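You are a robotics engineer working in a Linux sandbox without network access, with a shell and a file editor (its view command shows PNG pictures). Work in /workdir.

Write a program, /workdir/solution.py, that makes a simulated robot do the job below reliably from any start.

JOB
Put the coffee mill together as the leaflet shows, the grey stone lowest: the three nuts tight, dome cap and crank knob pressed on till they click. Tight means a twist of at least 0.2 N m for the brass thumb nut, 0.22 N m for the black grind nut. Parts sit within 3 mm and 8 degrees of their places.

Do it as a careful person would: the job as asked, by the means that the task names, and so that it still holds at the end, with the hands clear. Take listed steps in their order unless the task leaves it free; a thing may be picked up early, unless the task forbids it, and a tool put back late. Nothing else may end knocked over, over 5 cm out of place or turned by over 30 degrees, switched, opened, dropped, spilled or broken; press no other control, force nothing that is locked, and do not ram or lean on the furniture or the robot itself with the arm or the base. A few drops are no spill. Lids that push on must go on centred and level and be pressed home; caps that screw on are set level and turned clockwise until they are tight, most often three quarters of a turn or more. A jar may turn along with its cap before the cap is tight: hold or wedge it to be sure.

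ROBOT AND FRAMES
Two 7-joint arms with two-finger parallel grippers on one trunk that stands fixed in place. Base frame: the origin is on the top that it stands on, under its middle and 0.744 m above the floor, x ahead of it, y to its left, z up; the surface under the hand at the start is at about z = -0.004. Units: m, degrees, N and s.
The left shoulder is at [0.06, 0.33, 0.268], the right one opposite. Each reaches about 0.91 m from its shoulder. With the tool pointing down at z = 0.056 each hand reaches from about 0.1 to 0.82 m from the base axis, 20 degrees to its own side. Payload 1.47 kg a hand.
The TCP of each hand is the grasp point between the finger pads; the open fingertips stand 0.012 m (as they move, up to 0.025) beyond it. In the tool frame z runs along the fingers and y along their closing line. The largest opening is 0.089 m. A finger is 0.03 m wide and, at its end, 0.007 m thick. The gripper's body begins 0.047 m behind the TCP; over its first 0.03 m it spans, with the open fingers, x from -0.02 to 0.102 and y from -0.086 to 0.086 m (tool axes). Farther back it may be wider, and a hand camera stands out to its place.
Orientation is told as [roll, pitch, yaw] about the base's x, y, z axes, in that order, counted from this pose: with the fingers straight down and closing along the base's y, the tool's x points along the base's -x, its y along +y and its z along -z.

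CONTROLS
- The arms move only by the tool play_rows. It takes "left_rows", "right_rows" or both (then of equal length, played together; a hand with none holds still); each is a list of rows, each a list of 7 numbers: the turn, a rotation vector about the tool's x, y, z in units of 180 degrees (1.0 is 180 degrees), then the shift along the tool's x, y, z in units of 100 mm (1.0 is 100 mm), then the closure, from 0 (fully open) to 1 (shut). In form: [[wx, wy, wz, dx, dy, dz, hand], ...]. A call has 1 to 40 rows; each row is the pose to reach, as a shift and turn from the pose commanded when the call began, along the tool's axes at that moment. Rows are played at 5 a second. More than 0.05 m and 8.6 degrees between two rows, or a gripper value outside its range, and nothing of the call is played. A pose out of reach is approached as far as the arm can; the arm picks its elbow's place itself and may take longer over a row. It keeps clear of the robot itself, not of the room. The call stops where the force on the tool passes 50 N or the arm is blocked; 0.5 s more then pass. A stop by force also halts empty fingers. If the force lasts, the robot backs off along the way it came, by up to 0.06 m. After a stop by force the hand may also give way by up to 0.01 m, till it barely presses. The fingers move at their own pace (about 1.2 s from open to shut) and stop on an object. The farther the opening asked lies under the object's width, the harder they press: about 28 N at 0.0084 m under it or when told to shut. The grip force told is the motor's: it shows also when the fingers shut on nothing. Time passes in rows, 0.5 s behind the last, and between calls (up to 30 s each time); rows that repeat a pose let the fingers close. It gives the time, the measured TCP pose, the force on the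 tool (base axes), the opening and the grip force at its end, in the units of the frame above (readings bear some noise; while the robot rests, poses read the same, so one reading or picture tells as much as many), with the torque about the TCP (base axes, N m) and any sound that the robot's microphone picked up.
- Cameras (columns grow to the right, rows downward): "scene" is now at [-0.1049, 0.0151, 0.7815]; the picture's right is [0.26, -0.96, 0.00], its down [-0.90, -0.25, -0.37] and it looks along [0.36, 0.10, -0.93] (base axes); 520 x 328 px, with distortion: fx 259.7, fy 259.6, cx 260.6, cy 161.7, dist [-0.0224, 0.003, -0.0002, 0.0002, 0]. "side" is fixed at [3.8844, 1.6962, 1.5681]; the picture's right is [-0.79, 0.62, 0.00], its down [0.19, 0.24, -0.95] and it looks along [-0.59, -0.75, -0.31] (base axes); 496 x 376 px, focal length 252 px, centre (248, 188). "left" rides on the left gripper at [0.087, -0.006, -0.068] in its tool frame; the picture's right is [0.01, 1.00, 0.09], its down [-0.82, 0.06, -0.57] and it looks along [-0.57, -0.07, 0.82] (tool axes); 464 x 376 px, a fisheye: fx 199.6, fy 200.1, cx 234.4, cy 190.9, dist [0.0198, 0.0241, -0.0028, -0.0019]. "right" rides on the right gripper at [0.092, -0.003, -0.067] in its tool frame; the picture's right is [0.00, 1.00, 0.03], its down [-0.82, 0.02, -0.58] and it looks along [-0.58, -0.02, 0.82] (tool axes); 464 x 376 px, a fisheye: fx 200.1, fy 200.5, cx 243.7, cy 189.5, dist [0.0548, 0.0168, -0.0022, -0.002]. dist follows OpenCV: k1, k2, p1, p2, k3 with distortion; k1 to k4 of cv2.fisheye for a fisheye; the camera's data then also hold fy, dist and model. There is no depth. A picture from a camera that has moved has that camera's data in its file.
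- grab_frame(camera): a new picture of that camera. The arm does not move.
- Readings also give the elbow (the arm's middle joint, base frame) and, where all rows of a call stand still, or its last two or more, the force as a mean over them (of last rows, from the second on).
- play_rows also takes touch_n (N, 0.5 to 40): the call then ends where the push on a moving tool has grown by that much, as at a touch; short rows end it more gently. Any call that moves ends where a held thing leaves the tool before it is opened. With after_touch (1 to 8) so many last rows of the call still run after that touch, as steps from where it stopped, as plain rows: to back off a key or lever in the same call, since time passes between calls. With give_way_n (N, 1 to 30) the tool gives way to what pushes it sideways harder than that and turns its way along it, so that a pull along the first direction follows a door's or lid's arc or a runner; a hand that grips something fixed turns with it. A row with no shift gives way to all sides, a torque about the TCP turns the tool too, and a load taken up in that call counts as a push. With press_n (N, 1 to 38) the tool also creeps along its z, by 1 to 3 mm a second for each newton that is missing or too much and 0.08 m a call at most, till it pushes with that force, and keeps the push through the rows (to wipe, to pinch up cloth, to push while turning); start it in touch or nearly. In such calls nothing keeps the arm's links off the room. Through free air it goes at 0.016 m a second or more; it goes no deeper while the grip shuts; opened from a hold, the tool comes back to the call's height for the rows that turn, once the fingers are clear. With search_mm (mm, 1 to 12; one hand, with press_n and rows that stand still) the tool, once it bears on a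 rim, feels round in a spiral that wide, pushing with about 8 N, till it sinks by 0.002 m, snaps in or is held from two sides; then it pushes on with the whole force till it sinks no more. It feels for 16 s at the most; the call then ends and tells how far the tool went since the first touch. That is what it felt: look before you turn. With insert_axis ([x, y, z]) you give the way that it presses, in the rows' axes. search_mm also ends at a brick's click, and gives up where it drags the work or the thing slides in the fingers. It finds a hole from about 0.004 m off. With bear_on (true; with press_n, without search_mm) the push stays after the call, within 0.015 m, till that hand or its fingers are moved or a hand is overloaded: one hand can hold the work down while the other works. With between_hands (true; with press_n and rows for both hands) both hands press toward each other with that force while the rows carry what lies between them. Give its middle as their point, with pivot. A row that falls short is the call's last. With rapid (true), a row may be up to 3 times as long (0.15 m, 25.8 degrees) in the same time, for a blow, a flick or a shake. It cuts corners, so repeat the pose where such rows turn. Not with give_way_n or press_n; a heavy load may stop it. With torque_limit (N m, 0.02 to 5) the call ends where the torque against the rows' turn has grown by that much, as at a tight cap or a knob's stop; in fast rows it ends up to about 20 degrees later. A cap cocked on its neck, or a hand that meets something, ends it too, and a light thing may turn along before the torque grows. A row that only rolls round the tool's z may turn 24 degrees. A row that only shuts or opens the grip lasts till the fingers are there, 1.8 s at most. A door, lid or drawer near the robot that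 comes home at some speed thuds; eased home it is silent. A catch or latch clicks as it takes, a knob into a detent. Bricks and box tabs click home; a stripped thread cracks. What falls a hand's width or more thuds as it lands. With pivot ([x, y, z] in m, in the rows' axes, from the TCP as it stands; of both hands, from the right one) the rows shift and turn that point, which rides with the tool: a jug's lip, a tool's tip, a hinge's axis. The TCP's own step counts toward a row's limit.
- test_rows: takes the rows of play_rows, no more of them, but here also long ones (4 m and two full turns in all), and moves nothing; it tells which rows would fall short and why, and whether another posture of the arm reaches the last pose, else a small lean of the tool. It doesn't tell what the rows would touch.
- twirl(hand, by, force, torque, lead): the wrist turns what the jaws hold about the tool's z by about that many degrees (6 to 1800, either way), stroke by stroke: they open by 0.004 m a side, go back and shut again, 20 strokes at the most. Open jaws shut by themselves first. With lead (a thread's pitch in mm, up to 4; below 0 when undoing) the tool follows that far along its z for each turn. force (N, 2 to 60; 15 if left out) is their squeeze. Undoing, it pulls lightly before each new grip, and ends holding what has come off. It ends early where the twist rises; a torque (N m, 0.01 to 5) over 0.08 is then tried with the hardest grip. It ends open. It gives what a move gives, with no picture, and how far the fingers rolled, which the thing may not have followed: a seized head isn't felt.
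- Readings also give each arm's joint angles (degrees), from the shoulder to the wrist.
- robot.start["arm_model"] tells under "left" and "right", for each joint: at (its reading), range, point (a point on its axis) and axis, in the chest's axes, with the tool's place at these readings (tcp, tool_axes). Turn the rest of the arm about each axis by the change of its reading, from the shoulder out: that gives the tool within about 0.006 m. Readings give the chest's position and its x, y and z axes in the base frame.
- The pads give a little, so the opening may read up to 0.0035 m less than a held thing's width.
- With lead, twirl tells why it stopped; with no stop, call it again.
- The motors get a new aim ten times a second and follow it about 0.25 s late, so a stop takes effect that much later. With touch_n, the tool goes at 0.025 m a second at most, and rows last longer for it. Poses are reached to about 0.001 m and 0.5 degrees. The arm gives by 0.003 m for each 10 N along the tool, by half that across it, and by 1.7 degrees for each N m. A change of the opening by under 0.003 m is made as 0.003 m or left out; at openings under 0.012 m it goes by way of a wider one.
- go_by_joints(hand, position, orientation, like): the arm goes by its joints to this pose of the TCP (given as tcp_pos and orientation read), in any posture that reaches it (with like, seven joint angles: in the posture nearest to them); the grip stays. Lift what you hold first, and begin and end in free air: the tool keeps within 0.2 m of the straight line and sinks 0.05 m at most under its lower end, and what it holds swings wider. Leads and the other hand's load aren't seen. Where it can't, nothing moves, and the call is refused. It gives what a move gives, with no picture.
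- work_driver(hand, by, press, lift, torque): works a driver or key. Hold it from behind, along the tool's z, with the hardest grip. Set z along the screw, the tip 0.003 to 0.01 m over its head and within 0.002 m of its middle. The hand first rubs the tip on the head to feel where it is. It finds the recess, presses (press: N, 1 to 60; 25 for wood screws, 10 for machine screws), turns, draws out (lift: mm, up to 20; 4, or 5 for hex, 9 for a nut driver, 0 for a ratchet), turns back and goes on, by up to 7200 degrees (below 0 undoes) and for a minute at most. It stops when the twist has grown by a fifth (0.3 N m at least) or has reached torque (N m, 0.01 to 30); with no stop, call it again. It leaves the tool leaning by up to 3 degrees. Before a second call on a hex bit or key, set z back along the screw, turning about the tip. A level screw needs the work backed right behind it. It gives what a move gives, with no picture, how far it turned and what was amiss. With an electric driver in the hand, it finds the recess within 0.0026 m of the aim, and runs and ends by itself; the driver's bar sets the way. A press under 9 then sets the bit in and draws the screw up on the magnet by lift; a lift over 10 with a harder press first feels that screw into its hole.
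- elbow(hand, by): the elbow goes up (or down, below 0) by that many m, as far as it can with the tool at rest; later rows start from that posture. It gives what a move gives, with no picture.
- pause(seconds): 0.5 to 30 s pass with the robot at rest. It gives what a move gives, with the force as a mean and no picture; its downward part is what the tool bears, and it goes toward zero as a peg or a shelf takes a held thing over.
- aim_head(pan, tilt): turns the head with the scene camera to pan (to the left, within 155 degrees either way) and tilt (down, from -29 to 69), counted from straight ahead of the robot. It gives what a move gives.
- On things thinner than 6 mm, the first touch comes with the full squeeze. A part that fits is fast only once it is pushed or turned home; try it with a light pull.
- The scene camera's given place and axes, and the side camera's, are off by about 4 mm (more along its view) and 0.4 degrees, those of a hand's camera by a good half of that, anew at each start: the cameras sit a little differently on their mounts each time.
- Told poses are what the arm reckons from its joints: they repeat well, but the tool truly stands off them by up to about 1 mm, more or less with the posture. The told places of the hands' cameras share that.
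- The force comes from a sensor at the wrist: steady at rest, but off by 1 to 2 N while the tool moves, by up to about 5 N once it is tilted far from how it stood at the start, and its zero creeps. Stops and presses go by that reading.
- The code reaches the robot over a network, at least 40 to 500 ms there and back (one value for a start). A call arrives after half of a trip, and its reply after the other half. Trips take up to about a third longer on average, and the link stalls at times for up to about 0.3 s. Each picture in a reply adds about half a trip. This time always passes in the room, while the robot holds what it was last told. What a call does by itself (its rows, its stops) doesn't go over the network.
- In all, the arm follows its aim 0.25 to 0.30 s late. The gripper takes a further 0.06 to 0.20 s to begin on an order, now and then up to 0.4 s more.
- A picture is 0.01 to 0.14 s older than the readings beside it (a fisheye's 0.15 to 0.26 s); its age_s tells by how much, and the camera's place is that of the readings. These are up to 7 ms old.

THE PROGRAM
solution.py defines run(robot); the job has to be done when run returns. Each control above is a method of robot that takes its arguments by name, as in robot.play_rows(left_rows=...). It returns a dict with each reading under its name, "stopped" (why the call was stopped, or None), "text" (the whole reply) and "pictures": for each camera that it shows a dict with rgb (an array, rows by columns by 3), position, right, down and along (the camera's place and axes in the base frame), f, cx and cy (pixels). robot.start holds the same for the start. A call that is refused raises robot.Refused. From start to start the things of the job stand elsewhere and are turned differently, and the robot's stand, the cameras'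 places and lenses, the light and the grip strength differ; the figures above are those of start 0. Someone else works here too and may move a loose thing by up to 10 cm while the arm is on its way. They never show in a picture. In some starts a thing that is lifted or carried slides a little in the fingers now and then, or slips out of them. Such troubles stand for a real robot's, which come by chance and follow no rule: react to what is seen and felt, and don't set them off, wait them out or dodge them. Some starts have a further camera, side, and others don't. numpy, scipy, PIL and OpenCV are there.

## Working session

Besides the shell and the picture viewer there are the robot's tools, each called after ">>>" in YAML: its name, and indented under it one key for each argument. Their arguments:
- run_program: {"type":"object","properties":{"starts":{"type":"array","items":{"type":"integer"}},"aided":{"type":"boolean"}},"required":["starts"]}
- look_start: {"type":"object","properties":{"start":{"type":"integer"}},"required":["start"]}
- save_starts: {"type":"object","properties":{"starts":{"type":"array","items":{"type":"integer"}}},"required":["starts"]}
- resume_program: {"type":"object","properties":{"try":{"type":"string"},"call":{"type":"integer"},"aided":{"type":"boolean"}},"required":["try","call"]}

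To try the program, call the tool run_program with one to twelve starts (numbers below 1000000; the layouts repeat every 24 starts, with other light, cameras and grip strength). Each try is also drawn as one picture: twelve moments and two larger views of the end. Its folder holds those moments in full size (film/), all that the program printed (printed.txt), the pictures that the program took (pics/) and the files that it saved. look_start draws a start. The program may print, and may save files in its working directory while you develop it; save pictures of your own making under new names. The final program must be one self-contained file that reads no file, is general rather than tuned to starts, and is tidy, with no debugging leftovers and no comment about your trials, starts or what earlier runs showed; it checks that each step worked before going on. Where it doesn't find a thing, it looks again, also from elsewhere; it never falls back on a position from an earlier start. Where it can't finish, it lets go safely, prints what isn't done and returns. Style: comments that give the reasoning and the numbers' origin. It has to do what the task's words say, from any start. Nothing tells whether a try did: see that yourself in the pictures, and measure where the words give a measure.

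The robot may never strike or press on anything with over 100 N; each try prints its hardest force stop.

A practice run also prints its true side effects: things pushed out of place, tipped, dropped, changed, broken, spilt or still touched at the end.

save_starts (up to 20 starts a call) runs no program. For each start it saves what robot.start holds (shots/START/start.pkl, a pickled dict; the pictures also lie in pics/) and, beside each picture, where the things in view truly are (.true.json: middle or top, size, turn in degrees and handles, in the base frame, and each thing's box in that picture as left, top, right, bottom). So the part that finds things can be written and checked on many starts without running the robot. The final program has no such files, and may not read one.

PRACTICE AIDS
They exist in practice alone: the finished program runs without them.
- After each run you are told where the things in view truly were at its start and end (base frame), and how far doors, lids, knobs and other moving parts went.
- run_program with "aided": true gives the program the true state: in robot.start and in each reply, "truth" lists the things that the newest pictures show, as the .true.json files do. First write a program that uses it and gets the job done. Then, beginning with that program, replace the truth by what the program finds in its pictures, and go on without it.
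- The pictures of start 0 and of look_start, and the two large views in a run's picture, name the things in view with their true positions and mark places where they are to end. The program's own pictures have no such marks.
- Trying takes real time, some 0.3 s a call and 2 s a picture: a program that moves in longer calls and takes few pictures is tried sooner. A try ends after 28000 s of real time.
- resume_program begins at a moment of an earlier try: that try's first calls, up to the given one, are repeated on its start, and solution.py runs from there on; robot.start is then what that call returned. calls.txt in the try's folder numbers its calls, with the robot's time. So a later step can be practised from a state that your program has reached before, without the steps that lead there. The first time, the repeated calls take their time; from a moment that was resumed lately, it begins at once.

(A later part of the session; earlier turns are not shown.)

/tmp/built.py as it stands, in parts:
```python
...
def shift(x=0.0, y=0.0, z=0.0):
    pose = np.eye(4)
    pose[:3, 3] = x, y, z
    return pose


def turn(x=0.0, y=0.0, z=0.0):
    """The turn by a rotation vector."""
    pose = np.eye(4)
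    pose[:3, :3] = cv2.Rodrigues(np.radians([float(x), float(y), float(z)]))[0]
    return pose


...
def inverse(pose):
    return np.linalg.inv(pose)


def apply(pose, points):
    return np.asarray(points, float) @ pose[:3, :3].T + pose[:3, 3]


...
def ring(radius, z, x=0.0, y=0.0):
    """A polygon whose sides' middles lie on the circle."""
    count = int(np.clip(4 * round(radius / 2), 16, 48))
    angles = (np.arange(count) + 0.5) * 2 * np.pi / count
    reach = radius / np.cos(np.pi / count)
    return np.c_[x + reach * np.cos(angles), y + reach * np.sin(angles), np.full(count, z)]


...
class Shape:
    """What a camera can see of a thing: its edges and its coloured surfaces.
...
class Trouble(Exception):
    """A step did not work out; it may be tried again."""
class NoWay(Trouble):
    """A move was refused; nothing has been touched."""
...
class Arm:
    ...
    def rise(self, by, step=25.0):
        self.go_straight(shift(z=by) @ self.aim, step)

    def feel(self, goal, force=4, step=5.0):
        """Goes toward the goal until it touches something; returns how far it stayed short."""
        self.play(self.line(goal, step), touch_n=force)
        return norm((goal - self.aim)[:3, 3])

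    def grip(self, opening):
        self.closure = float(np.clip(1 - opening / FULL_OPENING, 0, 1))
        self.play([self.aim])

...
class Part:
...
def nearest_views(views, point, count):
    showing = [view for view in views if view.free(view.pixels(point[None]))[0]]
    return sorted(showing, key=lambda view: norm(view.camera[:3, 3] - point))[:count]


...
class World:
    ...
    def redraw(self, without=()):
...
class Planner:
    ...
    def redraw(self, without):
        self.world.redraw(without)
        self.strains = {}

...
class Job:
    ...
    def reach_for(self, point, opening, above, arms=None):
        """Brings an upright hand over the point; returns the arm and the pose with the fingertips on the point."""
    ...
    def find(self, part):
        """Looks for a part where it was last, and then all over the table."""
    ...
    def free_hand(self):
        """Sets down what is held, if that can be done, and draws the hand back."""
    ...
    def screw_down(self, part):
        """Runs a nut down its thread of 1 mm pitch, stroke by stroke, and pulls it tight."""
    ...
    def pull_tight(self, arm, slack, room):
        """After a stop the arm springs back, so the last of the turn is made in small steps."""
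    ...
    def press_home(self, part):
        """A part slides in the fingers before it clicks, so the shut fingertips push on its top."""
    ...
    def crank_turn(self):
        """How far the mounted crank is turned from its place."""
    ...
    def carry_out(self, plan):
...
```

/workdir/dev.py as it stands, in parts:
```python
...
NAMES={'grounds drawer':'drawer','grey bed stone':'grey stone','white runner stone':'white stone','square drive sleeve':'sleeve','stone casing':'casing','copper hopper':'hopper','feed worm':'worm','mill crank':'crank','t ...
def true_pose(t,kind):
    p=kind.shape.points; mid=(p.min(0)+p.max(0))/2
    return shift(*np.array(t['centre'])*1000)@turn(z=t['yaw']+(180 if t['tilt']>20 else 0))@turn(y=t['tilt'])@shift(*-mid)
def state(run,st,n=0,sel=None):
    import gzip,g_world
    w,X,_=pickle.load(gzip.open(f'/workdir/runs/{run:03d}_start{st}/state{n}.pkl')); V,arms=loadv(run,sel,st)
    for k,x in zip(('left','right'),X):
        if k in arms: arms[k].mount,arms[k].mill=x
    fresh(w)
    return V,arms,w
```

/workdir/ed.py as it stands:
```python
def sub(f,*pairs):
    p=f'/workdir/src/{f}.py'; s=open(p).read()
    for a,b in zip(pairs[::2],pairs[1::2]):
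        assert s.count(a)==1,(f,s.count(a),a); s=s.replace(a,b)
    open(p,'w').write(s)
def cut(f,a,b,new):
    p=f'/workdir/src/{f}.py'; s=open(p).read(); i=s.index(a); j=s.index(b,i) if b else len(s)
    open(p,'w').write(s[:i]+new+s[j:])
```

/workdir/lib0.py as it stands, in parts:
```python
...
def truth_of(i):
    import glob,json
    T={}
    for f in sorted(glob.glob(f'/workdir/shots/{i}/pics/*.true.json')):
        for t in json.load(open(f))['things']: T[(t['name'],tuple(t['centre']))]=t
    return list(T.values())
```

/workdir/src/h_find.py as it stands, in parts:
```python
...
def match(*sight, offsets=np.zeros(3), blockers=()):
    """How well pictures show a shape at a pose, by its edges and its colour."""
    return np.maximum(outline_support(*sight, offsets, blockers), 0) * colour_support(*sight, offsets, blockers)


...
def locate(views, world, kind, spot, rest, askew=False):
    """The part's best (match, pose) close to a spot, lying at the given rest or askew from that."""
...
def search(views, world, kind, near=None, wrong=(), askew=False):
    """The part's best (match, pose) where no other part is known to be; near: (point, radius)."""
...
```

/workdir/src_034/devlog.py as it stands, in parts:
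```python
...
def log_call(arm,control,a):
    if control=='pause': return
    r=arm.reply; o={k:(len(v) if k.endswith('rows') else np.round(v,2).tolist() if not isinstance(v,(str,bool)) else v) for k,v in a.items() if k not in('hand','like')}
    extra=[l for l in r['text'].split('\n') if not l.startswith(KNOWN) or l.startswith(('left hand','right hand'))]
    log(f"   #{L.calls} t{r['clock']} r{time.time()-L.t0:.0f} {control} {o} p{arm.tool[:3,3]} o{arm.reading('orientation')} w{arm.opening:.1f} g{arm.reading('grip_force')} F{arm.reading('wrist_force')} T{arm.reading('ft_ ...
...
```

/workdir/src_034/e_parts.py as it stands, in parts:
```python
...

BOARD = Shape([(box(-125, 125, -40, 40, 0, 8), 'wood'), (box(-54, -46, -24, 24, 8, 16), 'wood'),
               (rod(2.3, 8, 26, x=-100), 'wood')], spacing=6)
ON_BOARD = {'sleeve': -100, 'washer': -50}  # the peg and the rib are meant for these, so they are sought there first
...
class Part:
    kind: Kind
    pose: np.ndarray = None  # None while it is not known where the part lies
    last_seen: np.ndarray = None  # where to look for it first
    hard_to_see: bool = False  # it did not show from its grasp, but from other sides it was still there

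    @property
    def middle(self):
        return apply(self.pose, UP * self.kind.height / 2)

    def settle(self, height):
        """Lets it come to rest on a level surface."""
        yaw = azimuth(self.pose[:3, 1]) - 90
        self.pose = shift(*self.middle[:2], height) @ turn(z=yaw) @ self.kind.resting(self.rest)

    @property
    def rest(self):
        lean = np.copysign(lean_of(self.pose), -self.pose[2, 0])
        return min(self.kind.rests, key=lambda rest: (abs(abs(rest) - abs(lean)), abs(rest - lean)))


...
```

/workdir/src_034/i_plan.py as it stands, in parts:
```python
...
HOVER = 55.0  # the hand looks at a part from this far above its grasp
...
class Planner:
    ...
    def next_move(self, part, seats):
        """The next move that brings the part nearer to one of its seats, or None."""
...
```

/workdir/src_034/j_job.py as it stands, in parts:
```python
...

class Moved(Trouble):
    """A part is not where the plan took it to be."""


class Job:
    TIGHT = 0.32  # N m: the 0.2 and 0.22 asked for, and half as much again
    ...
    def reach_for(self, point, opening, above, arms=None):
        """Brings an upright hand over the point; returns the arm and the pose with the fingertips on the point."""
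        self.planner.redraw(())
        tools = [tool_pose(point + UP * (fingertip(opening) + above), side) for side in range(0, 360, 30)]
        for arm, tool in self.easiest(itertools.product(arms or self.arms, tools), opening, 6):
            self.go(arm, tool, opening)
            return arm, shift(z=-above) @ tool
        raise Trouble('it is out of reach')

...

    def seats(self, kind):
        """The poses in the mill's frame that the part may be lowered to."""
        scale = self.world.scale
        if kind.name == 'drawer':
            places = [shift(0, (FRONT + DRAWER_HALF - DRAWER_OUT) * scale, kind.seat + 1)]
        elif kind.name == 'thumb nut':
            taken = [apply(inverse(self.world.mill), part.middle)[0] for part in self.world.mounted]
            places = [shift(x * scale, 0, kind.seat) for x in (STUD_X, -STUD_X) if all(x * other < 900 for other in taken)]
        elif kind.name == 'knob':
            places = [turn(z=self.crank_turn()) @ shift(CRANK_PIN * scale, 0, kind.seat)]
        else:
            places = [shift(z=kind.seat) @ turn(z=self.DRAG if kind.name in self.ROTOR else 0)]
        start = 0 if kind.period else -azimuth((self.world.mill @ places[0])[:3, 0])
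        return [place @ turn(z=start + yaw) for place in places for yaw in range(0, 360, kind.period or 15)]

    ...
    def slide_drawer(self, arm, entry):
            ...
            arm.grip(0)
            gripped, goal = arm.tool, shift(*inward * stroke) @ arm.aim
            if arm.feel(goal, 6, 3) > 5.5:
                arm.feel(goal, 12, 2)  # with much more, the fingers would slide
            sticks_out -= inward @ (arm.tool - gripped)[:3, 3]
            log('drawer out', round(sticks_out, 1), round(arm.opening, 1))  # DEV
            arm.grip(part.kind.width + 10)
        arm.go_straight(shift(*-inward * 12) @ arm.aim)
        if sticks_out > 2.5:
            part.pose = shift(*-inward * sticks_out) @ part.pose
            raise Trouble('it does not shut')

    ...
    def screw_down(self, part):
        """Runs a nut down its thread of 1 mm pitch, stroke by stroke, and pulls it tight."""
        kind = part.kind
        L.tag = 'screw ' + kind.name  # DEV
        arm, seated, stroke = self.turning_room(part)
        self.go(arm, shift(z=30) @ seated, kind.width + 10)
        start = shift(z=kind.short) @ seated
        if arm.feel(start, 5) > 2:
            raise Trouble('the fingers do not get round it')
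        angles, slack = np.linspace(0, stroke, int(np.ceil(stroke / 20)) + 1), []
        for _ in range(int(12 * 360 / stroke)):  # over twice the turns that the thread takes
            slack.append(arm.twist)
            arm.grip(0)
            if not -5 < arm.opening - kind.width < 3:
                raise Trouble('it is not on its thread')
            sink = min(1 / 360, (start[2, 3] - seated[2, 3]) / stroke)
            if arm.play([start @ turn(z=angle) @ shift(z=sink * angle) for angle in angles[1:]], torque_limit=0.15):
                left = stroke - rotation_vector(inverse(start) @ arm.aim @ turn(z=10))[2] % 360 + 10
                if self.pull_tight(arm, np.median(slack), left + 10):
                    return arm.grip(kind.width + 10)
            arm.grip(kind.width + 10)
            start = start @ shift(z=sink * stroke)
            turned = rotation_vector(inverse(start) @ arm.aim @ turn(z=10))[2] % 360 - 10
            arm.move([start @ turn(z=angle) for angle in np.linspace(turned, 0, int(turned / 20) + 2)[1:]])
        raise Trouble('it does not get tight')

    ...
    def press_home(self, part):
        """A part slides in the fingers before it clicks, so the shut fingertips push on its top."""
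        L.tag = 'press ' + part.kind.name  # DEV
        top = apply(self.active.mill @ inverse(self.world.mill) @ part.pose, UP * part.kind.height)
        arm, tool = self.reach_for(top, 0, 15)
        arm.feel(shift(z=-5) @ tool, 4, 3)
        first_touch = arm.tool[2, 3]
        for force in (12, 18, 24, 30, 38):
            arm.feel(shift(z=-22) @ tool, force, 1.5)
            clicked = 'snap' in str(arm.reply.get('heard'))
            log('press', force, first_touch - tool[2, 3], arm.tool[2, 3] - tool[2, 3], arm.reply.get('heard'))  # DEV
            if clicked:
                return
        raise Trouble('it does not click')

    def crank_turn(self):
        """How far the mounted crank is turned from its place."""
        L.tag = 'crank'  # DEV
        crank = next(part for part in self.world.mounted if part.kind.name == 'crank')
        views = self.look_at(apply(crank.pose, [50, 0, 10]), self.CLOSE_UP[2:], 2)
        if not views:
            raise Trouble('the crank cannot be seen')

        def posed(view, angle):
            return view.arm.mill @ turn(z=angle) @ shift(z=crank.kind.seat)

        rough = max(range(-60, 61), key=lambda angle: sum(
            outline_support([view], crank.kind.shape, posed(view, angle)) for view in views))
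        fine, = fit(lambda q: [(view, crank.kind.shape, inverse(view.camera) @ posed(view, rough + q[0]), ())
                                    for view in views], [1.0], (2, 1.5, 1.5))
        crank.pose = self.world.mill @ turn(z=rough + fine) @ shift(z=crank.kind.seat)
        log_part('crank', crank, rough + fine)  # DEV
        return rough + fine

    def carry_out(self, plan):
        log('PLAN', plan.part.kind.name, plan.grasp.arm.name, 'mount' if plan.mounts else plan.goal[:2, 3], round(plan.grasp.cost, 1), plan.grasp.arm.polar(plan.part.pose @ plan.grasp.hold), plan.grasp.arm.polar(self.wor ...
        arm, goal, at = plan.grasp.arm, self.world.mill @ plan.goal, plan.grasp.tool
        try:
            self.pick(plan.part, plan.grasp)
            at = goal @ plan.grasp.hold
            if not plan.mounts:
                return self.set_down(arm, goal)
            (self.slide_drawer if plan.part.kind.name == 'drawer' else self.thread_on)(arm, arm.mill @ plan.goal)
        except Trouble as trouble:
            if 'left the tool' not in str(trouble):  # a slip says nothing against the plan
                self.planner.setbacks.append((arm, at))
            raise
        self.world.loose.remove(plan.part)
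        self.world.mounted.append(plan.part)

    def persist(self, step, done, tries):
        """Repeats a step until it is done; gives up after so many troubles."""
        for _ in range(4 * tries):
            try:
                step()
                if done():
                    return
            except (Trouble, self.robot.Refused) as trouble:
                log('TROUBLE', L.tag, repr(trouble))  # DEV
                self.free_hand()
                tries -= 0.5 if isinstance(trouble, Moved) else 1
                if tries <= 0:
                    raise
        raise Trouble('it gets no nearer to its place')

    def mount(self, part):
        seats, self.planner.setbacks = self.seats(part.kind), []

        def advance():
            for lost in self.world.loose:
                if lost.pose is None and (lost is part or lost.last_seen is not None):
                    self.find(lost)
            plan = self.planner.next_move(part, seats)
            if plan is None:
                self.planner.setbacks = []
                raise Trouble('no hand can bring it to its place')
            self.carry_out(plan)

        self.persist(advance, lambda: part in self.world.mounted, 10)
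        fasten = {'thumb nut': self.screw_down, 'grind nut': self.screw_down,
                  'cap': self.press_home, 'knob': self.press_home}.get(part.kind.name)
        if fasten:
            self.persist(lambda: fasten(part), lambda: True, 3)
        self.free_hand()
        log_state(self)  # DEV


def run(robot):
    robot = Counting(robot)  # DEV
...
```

```bash
cd /workdir && cat > t25.py <<'E'
# sleeve/washer search near the board
from dev import *
from j_job import *
import h_find,sys
for a in sys.argv[1:]:
    run,st=map(int,a.split(':')); V,_,W=state(run,st,0,range(0,36,2)); V=V[:36:2]
    for name in ('sleeve',):
        p=next(p for p in W.loose if p.kind.name==name); p.pose=None; W.redraw()
        t=[t for t in lib0.truth_of(st%24) if NAMES.get(t['name'])==name][0]; tp=true_pose(t,p.kind)
        peg=apply(W.board,[ON_BOARD[name]*W.scale,0,0])
        q,pose=search(V,W,p.kind,(peg,35)); q2,pose2=locate(V,W,p.kind,tp[:3,3],0)
        print(st,name,'true-peg',apply(inverse(W.board),tp[:3,3]),'search %.2f'%q,(pose-tp)[:3,3],'at truth %.2f'%q2,(pose2-tp)[:3,3], 'm %.2f'%match(nearest_views(V,tp[:3,3],3),p.kind.shape,tp))
E
python t25.py 34:185 34:181 33:161 34:186 34:187 34:188 34:189 34:190 34:191
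```

```text
185 sleeve true-peg [-104.88   -0.1     8.58] search 0.09 [-4.89 -6.13 -0.2 ] at truth 0.43 [ 0.67  0.46 -0.2 ] m 0.49
181 sleeve true-peg [-110.85   11.86    8.65] search 0.26 [-0.02  0.17 -0.66] at truth 0.26 [-0.01 -0.09 -0.66] m 0.24
161 sleeve true-peg [-105.56    0.11    8.68] search 0.09 [-2.55 -3.29 18.58] at truth 0.27 [ 0.85  0.63 -0.29] m 0.33
186 sleeve true-peg [-88.42   1.62   9.38] search 0.46 [ 0.62 -0.06 -1.02] at truth 0.46 [ 0.55  0.03 -1.02] m 0.43
187 sleeve true-peg [-118.35    4.95    8.17] search 0.43 [ 0.11 -0.27 -0.11] at truth 0.43 [ 0.11 -0.27 -0.11] m 0.42
188 sleeve true-peg [-91.85  -8.36   8.56] search 0.34 [-0.78  0.37 -0.59] at truth 0.34 [-0.78  0.37 -0.59] m 0.31
189 sleeve true-peg [-114.48   10.97    8.55] search 0.38 [ 0.33  0.2  -0.1 ] at truth 0.38 [ 0.19  0.18 -0.1 ] m 0.39
190 sleeve true-peg [-109.18    6.98    7.32] search 0.28 [ 0.06 -0.56  0.14] at truth 0.28 [-0.02 -0.47  0.14] m 0.28
191 sleeve true-peg [-53.51 -41.99   8.82] search 0.36 [-1.91 55.22 -0.81] at truth 0.02 [ 6.17  9.55 -0.81] m 0.00
```

```bash
cd /workdir && python - <<'E'
from ed import *
sub('e_parts',"""BOARD = Shape([(box(-125, 125, -40, 40, 0, 8), 'wood'), (box(-54, -46, -24, 24, 8, 16), 'wood'),
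               (rod(2.3, 8, 26, x=-100), 'wood')], spacing=6)""","""# Its peg counts as a mark only, since the sleeve may stand over it.
BOARD = Shape([(box(-125, 125, -40, 40, 0, 8), 'wood'), (box(-54, -46, -24, 24, 8, 16), 'wood')],
              [(ring(2.3, 26, -100), None)], spacing=6)""")
sub('j_job',"""                self.planner.setbacks = []
                raise Trouble('no hand can bring it to its place')""","""                if not self.planner.setbacks:  # then it may well be something else that looks like the part
                    self.decoys.append(Part(part.kind, part.pose))
                    part.pose = None
                self.planner.setbacks = []
                raise Trouble('no hand can bring it to its place')""")
E
python t25.py 34:185 34:181 33:161; cat yw.py; python yw.py 34 181 186 187 188 189 190 191; python yw.py 31 144 145 146 149 150 154 155
```

```text
185 sleeve true-peg [-104.88   -0.1     8.58] search 0.51 [-0.03 -0.2  -0.2 ] at truth 0.51 [-0.01 -0.21 -0.2 ] m 0.49
181 sleeve true-peg [-110.85   11.86    8.65] search 0.26 [-0.02  0.17 -0.66] at truth 0.26 [-0.01 -0.09 -0.66] m 0.24
161 sleeve true-peg [-105.56    0.11    8.68] search 0.37 [-0.36 -0.42 -0.29] at truth 0.37 [-0.36 -0.41 -0.29] m 0.33
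# yaw of the stack's parts over time
from dev import *
from j_job import *
import sys,pickle
run=int(sys.argv[1])
for st in sys.argv[2:]:
    _,_,w=state(run,st,0,[]); last={}; out=[]
    with open(f'runs/{run:03d}_start{st}/views.pkl','rb') as f:
        while True:
            try: d=pickle.load(f)
            except EOFError: break
            ch=''
            for t in d['truth']:
                n=NAMES.get(t['name'])
                if n in('crank','worm','sleeve','white stone') and norm(np.array(t['centre'][:2])*1000-w.mill[:2,3])<30 and t['foot_top_z'][0]*1000<w.table_z+145*w.scale:
                    y=round(wrap(t['yaw']-azimuth(w.mill[:3,0]),90))
                    if last.get(n)!=y: ch+=f' {n[:2]}{y}'; last[n]=y
            if ch: out.append(f"{d['tag']}:{ch}")
    print(st,'; '.join(out))
181 pick white stone: sl5; pick casing: wh3 sl3; pick hopper: wh5 sl5; pick crank: wh4 sl1 wo0; pick washer: sl4 cr5; pick cap: wh2 sl1 wo-3 cr0
186 pick white stone: sl4; pick casing: wh5; pick crank: wo4; pick washer: cr4; pick cap: wh3 sl0 wo0 cr-2
187 pick white stone: sl6; pick casing: wh12 sl12; pick hopper: wh18 sl18; pick crank: wh15 sl12 wo8; pick washer: wh12 sl9 wo7 cr9; pick spacer: wo9; pick grind nut: sl10; pick cap: wh10 sl7 wo6 cr4
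188 pick white stone: sl5; pick casing: wh6 sl6; pick crank: wh5 sl5 wo6; pick washer: cr5; pick cap: wh4 sl3 wo3 cr1
189 pick white stone: sl5; pick casing: wh3 sl3; pick crank: wh4 sl4 wo4; pick washer: sl5 wo5 cr5; pick cap: wh2 sl0 wo0 cr-2
190 pick white stone: sl4; put casing: wh4; pick crank: sl5 wo5; pick washer: cr5; pick cap: sl4 wo3 cr2
191 pick white stone: sl8; pick casing: wh6 sl6; pick crank: sl7 wo7; pick washer: sl6 cr5; pick spacer: sl5; pick grind nut: sl6; pick cap: wh4 sl3 wo3 cr-1
144 pick white stone: sl5; pick casing: wh4 sl4; pick crank: wo5; pick washer: cr4; pick cap: wh1 sl-1 wo-2 cr-4
145 pick white stone: sl4; pick casing: wh6 sl6; pick crank: wh5 sl5 wo5; pick washer: cr5; pick cap: wh3 sl2 wo1 cr0
146 pick white stone: sl3; pick casing: wh6 sl6; pick crank: sl5; put crank: wo5; pick washer: cr5; pick cap: wh4 sl2 cr-1; put cap: wo1
149 pick white stone: sl5; pick casing: wh5; pick crank: sl4 wo5; pick washer: sl5 cr5; pick cap: wh4 sl4 wo4 cr4
150 pick white stone: sl3; pick casing: wh4 sl5; pick crank: wh5 wo6; pick washer: cr5; pick cap: wh4 sl4 wo4 cr3
154 pick white stone: sl4; pick casing: wh6 sl5; pick crank: sl4 wo4; pick washer: sl5 cr5; pick cap: wh3 sl0 wo-1 cr-2
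155 pick white stone: sl4; pick casing: wh6 sl5; pick crank: wo5; pick washer: sl4 wo4 cr2; pick cap: wh2 sl-2 wo-2 cr-6
```

```bash
cd /workdir && cat src/d_arm.py; python - <<'E'
import glob,re,collections,numpy as np
G=collections.defaultdict(list); S=collections.defaultdict(list)
for f in sorted(glob.glob('runs/03[124]_*/log.txt')):
    last=None
    for l in open(f):
        m=re.match(r'gap ([a-z ]+) (\d|None) \[(.*)\]',l)
        if m: last=(m[1],float(m[3].split()[2]))
        if l.startswith('seated'): G[last[0]].append(last[1])
        m=re.match(r'press (\d+) (\S+) (\S+) (.*)',l)
        if m and 'snap' in m[4]: S[last[0]].append((int(m[1]),round(float(m[2]),1)))
for k,v in G.items(): print(k,len(v),np.round([min(v),np.median(v),max(v)],1))
print(dict(S))
E
```

```text
from c_view import *  # DEV

# ----------------------------------------------------------------------------
# The arms
# ----------------------------------------------------------------------------


class Trouble(Exception):
    """A step did not work out; it may be tried again."""


class NoWay(Trouble):
    """A move was refused; nothing has been touched."""


def polar_line(first, last, step):
    """Places from one to another in Arm.polar's terms, a step or 0.4 degrees to its mm apart."""
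    bearing, distance, height, twist, tilt = last - first
    length = norm([np.radians(bearing) * max(first[1], last[1]), distance, height])
    return np.linspace(first, last, int(max(length, np.hypot(bearing + twist, tilt) / 0.4) / step) + 2)


def hops(first, last):
    """Places from one to another in Arm.polar's terms. They lie so close that a move
    by the joints from each to the next keeps within about 15 mm of the line."""
    bearing, distance, _, twist, tilt = np.abs(last - first)
    count = max(bearing / 60, distance / 150, tilt / 36, twist * max(abs(first[4]), abs(last[4])) / 1600)
    return np.linspace(first, last, int(count) + 2)[1:]


class Arm:
    """One arm with its gripper and camera, kept with its elbow up."""

    # From robot.start["arm_model"]: shoulder to elbow and elbow to wrist (each bent
    # away from its joint's axis), the wrist's side offset, and wrist to TCP.
    UPPER_ARM, UPPER_ARM_BEND, FOREARM, FOREARM_BEND = 297.7, 10.16, 351.2, 12.75
    WRIST_OFFSET, HAND = 76.0, 247.0

    def __init__(self, robot, name):
        self.robot, self.name = robot, name
        self.outward = 1 if name == 'left' else -1
        self.shoulder = np.array([60.0, 330.0 * self.outward, 268.0])
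        self.reply = robot.pause(seconds=0.5)
        self.closure = max(0.0, 1 - self.opening / FULL_OPENING)
        self.told_mount = inverse(self.tool) @ View(self._picture()).told
        self.mount = self.told_mount.copy()
        self.mill = None  # the mill's pose as this arm reckons it
        self.aim = self.tool  # the commanded pose, from which rows count

    def reading(self, name):
        return np.array(self.reply[f'{self.name}_{name}'], float)

    @property
    def tool(self):
        roll, pitch, yaw = self.reading('orientation')
        return shift(*self.reading('tcp_pos') * 1000) @ turn(z=yaw) @ turn(y=pitch) @ turn(x=roll) @ turn(y=180)

    @property
    def opening(self):
        return float(self.reading('opening')) * 1000

    @property
    def twist(self):
        """The torque that the tool puts on a thing, clockwise seen from above."""
        return float(self.reading('ft_torque')[2])

    def call(self, control, **arguments):
        self.reply = getattr(self.robot, control)(**arguments)
        log_call(self, control, arguments)  # DEV
        return self.reply['stopped']

    def _picture(self):
        return self.robot.grab_frame(camera=self.name)['pictures'][self.name]

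    def look(self):
        self.call('pause', seconds=0.5)  # a picture is up to 0.26 s older than its readings
        return log_view(View(self._picture(), self))  # DEV
        return View(self._picture(), self)

    def polar(self, tool):
        """A pose as bearing and distance from the shoulder, height, wrist turn and tilt.
        A straight line in these keeps the wrist inside its range."""
        offset = tool[:3, 3] - self.shoulder
        side, tilt = side_and_tilt(tool)
        return np.array([azimuth(offset), norm(offset[:2]), tool[2, 3], wrap(side - azimuth(offset)), tilt])

    def from_polar(self, bearing, distance, height, twist, tilt):
        point = self.shoulder * [1, 1, 0] + heading(bearing) * distance + UP * height
        return tool_pose(point, bearing + twist, tilt)

    def posture(self, tool):
        """The joint angles that go with a tool pose, and the places of the upper arm's end,
        the elbow and the wrist. None where the arm does not reach the pose with its elbow up."""
        axis = tool[:3, 2]
        hub = tool[:3, 3] - self.HAND * axis - self.shoulder
        ahead = forearm = unit(hub * [1, 1, 0])
        for _ in range(5):  # the wrist's offset lies in the plane of forearm and tool
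            offset = unit(forearm - (forearm @ axis) * axis + 0.1 * (ahead - (ahead @ axis) * axis))
            wrist = hub - self.WRIST_OFFSET * offset
            span = norm(wrist)
            if not 150 < span < 644 or wrist @ ahead < 65 or offset @ (ahead + UP / 2) < 0.3:
                return None  # folded up (139 mm), stretched (649 mm) or flipped over
            along = (span ** 2 + self.UPPER_ARM ** 2 - self.FOREARM ** 2) / (2 * span)
            outward = wrist / span
            upward = unit(UP - outward * outward[2])
            elbow = outward * along + upward * np.sqrt(self.UPPER_ARM ** 2 - along ** 2)
            dip = np.arctan2(elbow @ upward, span - along) + np.radians(self.FOREARM_BEND)
            forearm = outward * np.cos(dip) - upward * np.sin(dip)
        hinge, wrist_hinge = heading(azimuth(wrist) + 90), np.cross(offset, axis)
        lean = angle_about(hinge, UP, elbow) - self.UPPER_ARM_BEND
        angles = np.array([-azimuth(wrist), lean, 0, angle_about(hinge, UP, forearm) % 360 - lean,
                           -angle_about(forearm, hinge, wrist_hinge), angle_about(wrist_hinge, forearm, axis),
                           -angle_about(axis, offset, tool[:3, 0])])
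        angles[::2] *= self.outward  # the arms are mirror images
        corner = 293 * (UP * np.cos(np.radians(lean)) + heading(azimuth(wrist)) * np.sin(np.radians(lean)))
        return angles, self.shoulder + [corner, elbow, wrist]

    def reaches(self, tool, wrist_range=160):
        """The last joint turns by 175 degrees either way; some of that is kept in hand."""
        posture = self.posture(tool)
        bearing, _, _, twist, _ = self.polar(tool)
        return posture is not None and max(abs(posture[0][6]), abs(twist)) < wrist_range and abs(bearing) < 170

    def _rows(self, poses):
        rows, last = [], np.zeros(3)
        for step in inverse(self.aim) @ poses:
            short = rotation_vector(step)  # past half a turn it flips, and is carried on the long way
            last = min(short, short - 360 * unit(short), key=lambda vector: norm(vector - last))
            rows.append([*last / 180, *step[:3, 3] / 100, self.closure])
        return {f'{self.name}_rows': np.array(rows).tolist()}

    def allows(self, poses):
        """Whether the robot finds that it would keep clear of itself along the poses."""
        corners = [self.polar(pose) for pose in poses]
        places = np.vstack([polar_line(*ends, 50)[1:] for ends in zip(corners, corners[1:])])
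        poses = [self.from_polar(*place) for place in places[::-(len(places) // 40 + 1)][::-1]]
        try:
            text = self.robot.test_rows(**self._rows(poses))['text']  # DEV
            if 'every row is in reach' not in text: log('   test', self.name, self.polar(poses[-1]), len(poses), text[:200].replace('\n', ' '))  # DEV
            return 'would meet' not in text  # DEV
            return 'would meet' not in self.robot.test_rows(**self._rows(poses))['text']
        except self.robot.Refused:
            return False

    def play(self, poses, **options):
        """Plays poses as rows; returns why that stopped, or None."""
        for start in range(0, len(poses), 40):
            batch = poses[start:start + 40]
            stopped = self.call('play_rows', **self._rows(batch), **options)
            way, self.aim = unit(batch[-1][:3, 3] - self.aim[:3, 3]), batch[-1]
            missed = self.tool[:3, 3] - self.aim[:3, 3]
            if stopped and "row's line" in stopped:
                self.aim = shift(*way * (way @ missed)) @ self.aim
            elif stopped or 'press_n' in options:
                self.aim = self.tool
            elif norm(missed) > 4 + 0.3 * options.get('touch_n', 10):  # the arm gives 0.3 mm to the newton
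                self.aim, stopped = self.tool, 'the arm fell short'
            if stopped:
                return stopped
        return None

    def line(self, goal, step=25.0):
        change = inverse(self.aim) @ goal
        count = int(max(norm(change[:3, 3]) / step, norm(rotation_vector(change)) / 8)) + 1
        return [between(self.aim, goal, (k + 1) / count) for k in range(count)]

    def move(self, poses):
        """Plays poses through free air."""
        stopped = self.play(poses)
        if stopped:
            raise Trouble(stopped)

    def go_straight(self, goal, step=25.0):
        if not np.allclose(goal, self.aim, atol=0.01):
            self.move(self.line(goal, step))

    def rise(self, by, step=25.0):
        self.go_straight(shift(z=by) @ self.aim, step)

    def feel(self, goal, force=4, step=5.0):
        """Goes toward the goal until it touches something; returns how far it stayed short."""
        self.play(self.line(goal, step), touch_n=force)
        return norm((goal - self.aim)[:3, 3])

    def grip(self, opening):
        self.closure = float(np.clip(1 - opening / FULL_OPENING, 0, 1))
        self.play([self.aim])

    def hop(self, goal):
        """Goes by the joints, with the elbow straight above the arm's line. Over many rows the
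        elbow would drift aside and down; and this is absolute, where rows are relative."""
        orientation = Rotation.from_matrix((goal @ turn(y=180))[:3, :3]).as_euler('xyz', degrees=True)
        try:
            stopped = self.call('go_by_joints', hand=self.name, position=(goal[:3, 3] / 1000).tolist(),
                                orientation=orientation.tolist(), like=self.posture(goal)[0].tolist())
        except self.robot.Refused as refusal:
            raise NoWay(refusal) from None
        self.aim = self.tool if stopped else goal
        if stopped:
            raise Trouble(stopped)

    def sweep(self, bearing, distance, height, twist=0, tilt=0):
        """Goes to a place above all things. The angles count away from the robot's middle."""
        place = np.array([bearing * self.outward, distance, height, twist * self.outward, tilt])
        for place in hops(self.polar(self.aim), place):
            self.hop(self.from_polar(*place))
grey stone 22 [-0.7  0.1  2.4]
sleeve 21 [-0.9 -0.1  0.8]
white stone 20 [-3.2  0.1  2.1]
casing 20 [-2.   0.2  0.8]
hopper 20 [-0.6  0.3  2.3]
thumb nut 39 [-3.7  0.8  3. ]
worm 18 [-2.4 -0.1  0.7]
crank 17 [-0.8 -0.3  0.9]
washer 17 [-3.3 -2.7 -0.1]
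spacer 17 [-1.2 -0.2  0.3]
grind nut 17 [-1.2  1.1  2.8]
cap 17 [-0.7 -0.   1.3]
knob 16 [-0.8  0.1  2.6]
{'cap': [(18, 2.3), (24, 2.4), (24, 2.7), (30, 2.1), (24, 2.5), (24, 2.3), (18, 2.3), (24, 2.2), (24, 2.3), (12, 2.5), (24, 2.0), (24, 2.3), (24, 2.6), (18, 2.3), (24, 2.2), (30, 2.0), (18, 2.2)], 'knob': [(18, 1.4), (18, 1.5), (18, 1.5), (12, 1.2), (18, 1.1), (18, 1.4), (12, 1.6), (18, 1.2), (18, 1.2), (12, 1.2), (12, 1.5), (24, 1.2), (18, 1.6), (18, 1.5), (18, 1.1), (18, 1.4)]}
```

```bash
cd /workdir && python - <<'E'
from ed import *
sub('d_arm','''    """A step did not work out; it may be tried again."""
''','''    """A step did not work out; it may be tried again."""
    weight = 1.0  # how many of a step's tries it uses up
''',
'''    """A move was refused; nothing has been touched."""
''','''    """A move was refused; nothing has been touched."""


class Moved(Trouble):
    """A part is not where the plan took it to be."""
    weight = 0.5


class Stuck(Trouble):
    """Trying again would only force something."""
    weight = np.inf
''',
'''        self.aim = self.tool  # the commanded pose, from which rows count
''','''        self.aim = self.tool  # the commanded pose, from which rows count
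        self.clicks = 0  # how many were heard during its moves
''',
'''        log_call(self, control, arguments)  # DEV
''','''        self.clicks += 'snap' in str(self.reply.get('heard'))
        log_call(self, control, arguments)  # DEV
''')
sub('e_parts','''    hard_to_see: bool = False  # it did not show from its grasp, but from other sides it was still there
''','''    hard_to_see: bool = False  # it did not show from its grasp, but from other sides it was still there
    screwed: float = 0  # how far it has been turned on its thread
''')
sub('j_job','''class Moved(Trouble):
    """A part is not where the plan took it to be."""


''','',
'''        if sticks_out > 2.5:
            part.pose = shift(*-inward * sticks_out) @ part.pose
            raise Trouble('it does not shut')''','''        if sticks_out > 3:
            raise Stuck('it does not shut')''',
'''            if not -5 < arm.opening - kind.width < 3:
                raise Trouble('it is not on its thread')''','''            if not -5 < arm.opening - kind.width < 3:
                arm.grip(kind.width + 10)
                raise Moved('it is not on its thread')''',
'''                if self.pull_tight(arm, np.median(slack), left + 10):
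                    return arm.grip(kind.width + 10)
            arm.grip(kind.width + 10)
''','''                tight = self.pull_tight(arm, np.median(slack), left + 10)
            arm.grip(kind.width + 10)
            part.screwed += stroke
            if tight and part.screwed < 360 * (kind.short - 3):
                raise Stuck('it jams above its seat')
            if tight:
                return
''',
'''            sink = min(1 / 360, (start[2, 3] - seated[2, 3]) / stroke)
''','''            sink, tight = min(1 / 360, (start[2, 3] - seated[2, 3]) / stroke), False
''',
'''        arm.feel(shift(z=-5) @ tool, 4, 3)
        first_touch = arm.tool[2, 3]
        for force in (12, 18, 24, 30, 38):
            arm.feel(shift(z=-22) @ tool, force, 1.5)
            clicked = 'snap' in str(arm.reply.get('heard'))
            log('press', force, first_touch - tool[2, 3], arm.tool[2, 3] - tool[2, 3], arm.reply.get('heard'))  # DEV
            if clicked:
                return
''','''        if arm.feel(shift(z=-4) @ tool, 4, 3) < 1:
            raise Moved('it is not on its pin')
        first_touch = arm.tool[2, 3]  # DEV
        for force in (12, 18, 24, 30, 38):
            arm.feel(shift(z=-22) @ tool, force, 1.5)
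            log('press', force, first_touch - tool[2, 3], arm.tool[2, 3] - tool[2, 3], arm.reply.get('heard'))  # DEV
            if any(arm.clicks for arm in self.arms):  # a light catch may have clicked while it was put on
                return
''',
'''        seats, self.planner.setbacks = self.seats(part.kind), []

        def advance():
            for lost in self.world.loose:
                if lost.pose is None and (lost is part or lost.last_seen is not None):
                    self.find(lost)
            plan = self.planner.next_move(part, seats)
            if plan is None:
                if not self.planner.setbacks:  # then it may well be something else that looks like the part
                    self.decoys.append(Part(part.kind, part.pose))
                    part.pose = None
                self.planner.setbacks = []
                raise Trouble('no hand can bring it to its place')
            self.carry_out(plan)

        self.persist(advance, lambda: part in self.world.mounted, 10)
        fasten = {'thumb nut': self.screw_down, 'grind nut': self.screw_down,
                  'cap': self.press_home, 'knob': self.press_home}.get(part.kind.name)
        if fasten:
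            self.persist(lambda: fasten(part), lambda: True, 3)
        self.free_hand()
''','''        if part.kind.name == 'knob':
            self.persist(self.square_crank, 3)
        seats, self.planner.setbacks = self.seats(part.kind), []
        for arm in self.arms:
            arm.clicks = 0
        self.persist(lambda: (part in self.world.mounted or self.advance(part, seats)) and self.fasten(part), 10)
        self.free_hand()
''',
'''    def persist(self, step, done, tries):
        """Repeats a step until it is done; gives up after so many troubles."""
        for _ in range(4 * tries):
            try:
                step()
                if done():
                    return
''','''    def advance(self, part, seats):
        """Makes the next move toward mounting a part; returns whether it is on the mill then."""
        for lost in self.world.loose:
            if lost.pose is None and (lost is part or lost.last_seen is not None):
                self.find(lost)
        plan = self.planner.next_move(part, seats)
        if plan is None:
            if not self.planner.setbacks:  # then it may well be something else that looks like the part
                self.decoys.append(Part(part.kind, part.pose))
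                part.pose = None
            self.planner.setbacks = []
            raise Trouble('no hand can bring it to its place')
        self.carry_out(plan)
        return part in self.world.mounted

    def fasten(self, part):
        try:
            if part.kind.name in ('thumb nut', 'grind nut'):
                self.screw_down(part)
            elif part.kind.name in ('cap', 'knob'):
                self.press_home(part)
        except Moved:
            self.world.mounted.remove(part)
            self.world.loose.append(part)
            part.pose, part.screwed = None, 0
            raise
        return True

    def persist(self, step, tries):
        """Repeats a step until it tells that it is done; gives up after so many troubles."""
        for _ in range(4 * tries):
            try:
                if step():
                    return
''',
'''                tries -= 0.5 if isinstance(trouble, Moved) else 1
''','''                tries -= getattr(trouble, 'weight', 1)
''',
'''            places = [turn(z=self.crank_turn()) @ shift(CRANK_PIN * scale, 0, kind.seat)]''',
'''            crank = self.mounted('crank')
            places = [inverse(self.world.mill) @ crank.pose @ shift(CRANK_PIN * scale, 0, kind.seat - crank.kind.seat)]''',
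'''    def seats(self, kind):''','''    def mounted(self, name):
        return next(part for part in self.world.mounted if part.kind.name == name)

    def seats(self, kind):''',
'''    def crank_turn(self):
        """How far the mounted crank is turned from its place."""
        L.tag = 'crank'  # DEV
        crank = next(part for part in self.world.mounted if part.kind.name == 'crank')
''','''    def crank_turn(self, crank):
        """How far the mounted crank is turned from its place."""
        L.tag = 'crank'  # DEV
''',
'''                                    for view in views], [1.0], (2, 1.5, 1.5))''','''                               for view in views], [1.0], (2, 1.5, 1.5))''',
'''        return rough + fine

''','''        return rough + fine

    def square_crank(self):
        """Where the crank has used up over half of the 8 degrees allowed, it is led back by its pin."""
        crank = self.mounted('crank')
        angle, pin = self.crank_turn(crank), np.array([CRANK_PIN, 0, PIN_TOP - 9]) * self.world.scale
        if abs(angle) > 2.5:  # DEV
        # if abs(angle) > 4:
            with suppress(NoWay):
                arm, tool = self.reach_for(apply(crank.pose, pin), 22, 0)
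                arm.grip(0)
                arm.feel(shift(*apply(crank.pose @ turn(z=-angle), pin) - apply(crank.pose, pin)) @ tool, 12, 2)
                arm.grip(22)
                arm.rise(HOVER, 15)
                angle = self.crank_turn(crank)
        if abs(angle) > 8:
            raise Trouble('the crank is turned from its place')
        return True

''')
E
cat src/i_plan.py | sed -n 1,100p
```

```text
from h_find import *  # DEV

# ----------------------------------------------------------------------------
# Choosing how to take a part and where to take it
# ----------------------------------------------------------------------------

HOVER = 55.0  # the hand looks at a part from this far above its grasp
DRAWER_OUT, DRAWER_IN = 86.0, 50.0  # from home: where it is lowered, and where the fingers have to let go


@dataclass(eq=False)
class Grasp:
    arm: Arm
    hold: np.ndarray  # the tool's pose in the part's frame, once the fingers have squared the part up
    tool: np.ndarray = None  # where the fingers shut, in the base frame
    opening: float = 0  # on the way down to there
    cost: float = 0


@dataclass
class Plan:
    part: Part
    grasp: Grasp
    goal: np.ndarray  # the part's pose afterwards, in the mill's frame
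    mounts: bool  # or is it only set down on the table?


def holding(kind, rest, side, tilt, height, offset=0):
    """The tool's pose in the frame of a resting part, the fingertips' edge across its axis at that height on it."""
    pose, sine = kind.resting(rest), np.sin(np.radians(abs(tilt)))
    anchor = apply(pose, UP * height)
    # Tilted, a corner of the 30 mm wide fingers is lowest; it has to keep 1.5 mm off the ground.
    room = anchor[2] - 1.5 if height > 0 else 2
    aside = np.clip(15 - room / max(sine, 0.01), 0, 13) if tilt else 0
    # The fingers have to reach past the middle of a part that lies on its round side.
    deeper = np.clip(room - (15 - aside) * sine, 0, 4) if rest % 180 else 0
    if kind.name == 'drawer' and side % 180:
        anchor[1] -= kind.length / 7.5  # its knob moves its centre of gravity to the front
    elif kind.name == 'drawer':
        deeper = -14  # at its ends, the fingers stop short of the knob
    hold = inverse(pose) @ tool_pose(anchor + heading(side) * offset, side, tilt)
    return hold @ shift(-np.sign(tilt) * aside, 0, deeper - fingertip(kind.span(hold)))


def laden_hand(kind, hold):
    return np.r_[empty_hand(kind.span(hold)), apply(inverse(hold), kind.shape.edge[::2])]


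class Planner:
    # What it costs to come closer to something than each of MARGINS.
    CRAMP = np.array([0, 0, 5, 2, 0.8, 0.4])
    SHIFT_TILTS = (0, 15, -15, 25, -25, 35, -35, -45, -55)  # beyond 35 the camera meets the table

    def __init__(self, world, arms, way_to):
        self.world, self.arms, self.way_to = world, arms, way_to
        self.strains = {}
        self.setbacks = []  # (arm, tool pose) where a plan has failed

    def strain(self, arm, tool, width, opening, least=2):
        """How awkward it is to grip or let go at the pose; infinite where the arm does
        not get there from above or keeps less than the least margin from other things."""
        key = arm, (tool.round(2) + 0.0).tobytes(), round(opening), least
        if key not in self.strains:
            self.strains[key] = np.inf
            if arm.reaches(tool) and arm.reaches(shift(z=HOVER) @ tool):
                hits = self.world.hits(self.world.arm_points(arm, tool, empty_hand(opening)))
                # The map is too coarse for the spindle between fingers less than 16 mm apart.
                if not hits[MARGINS.index(least)] and not self.world.hits(apply(tool, empty_hand(max(width, 16))))[0]:
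                    (_, distance, _, twist, _), elbow = arm.polar(tool), arm.posture(tool)[0][3]
                    # From about 170 mm, the robot may find the wrist too near the other arm's shoulder.
                    apart = norm((apply(tool, -UP * arm.HAND) - arm.shoulder * [1, -1, 1])[:2])
                    self.strains[key] = (self.CRAMP @ ((hits > 0) + hits / 100) + (190 / apart) ** 6
                                         + (twist / 160) ** 4 + ((distance - 450) / 250) ** 2 + (45 / elbow) ** 6)
        return self.strains[key]

    def redraw(self, without):
        self.world.redraw(without)
        self.strains = {}

    def distrust(self, arm, tool):
        """Poses like those that have failed cost more, and in the end they are barred."""
        cost = sum(3 + 6 * (norm(rotation_vector(inverse(failed) @ tool)) < 40) for other, failed in self.setbacks
                   if other is arm and norm((failed - tool)[:3, 3]) < 30)
        return cost if cost < 12 else np.inf

    def grasps(self, part, tilts, least, skew=0, offset=0):
        """The ways to take a part as it lies, the easiest first. The fingers
        may come down turned from it by a skew, and beside its middle by an offset."""
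        kind, rest, found = part.kind, part.rest, []
        sides = (0, 90, 180, 270) if rest % 180 or rest and kind.period else kind.sides
        for side, tilt in itertools.product(sides, tilts):
            endwise = rest % 180 and side % 180
            heights = [max(kind.hold, min(0.55 * kind.height, 10) if tilt else 0.3)]
            if endwise or rest == 180 or rest and kind.length:
                heights = [kind.height / 2]
            elif kind.hold < 0:  # fingertips can only reach below a part that lies on the board's rib
                heights.append(kind.hold)
            for height, arm, spare in itertools.product(heights, self.arms, (20, 10)):
                hold = holding(kind, rest, side, tilt, height, offset)
                opening = min(kind.span(hold) + spare, FULL_OPENING)
```

```bash
cd /workdir && python - <<'E'
from ed import *
sub('j_job','''        raise Trouble('it is out of reach')''','''        raise NoWay('it is out of reach')''',
'''                arm, tool = self.reach_for(apply(crank.pose, pin), 22, 0)
''','''                arm, tool = self.reach_for(apply(crank.pose, pin), 22, 20)
                arm.feel(tool)
''')
E
python -c "
import sys; sys.path.insert(0,'src'); import j_job" && cat solution.py
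```

```text
import sys; sys.path.insert(0,'/workdir/src')
from j_job import *
```

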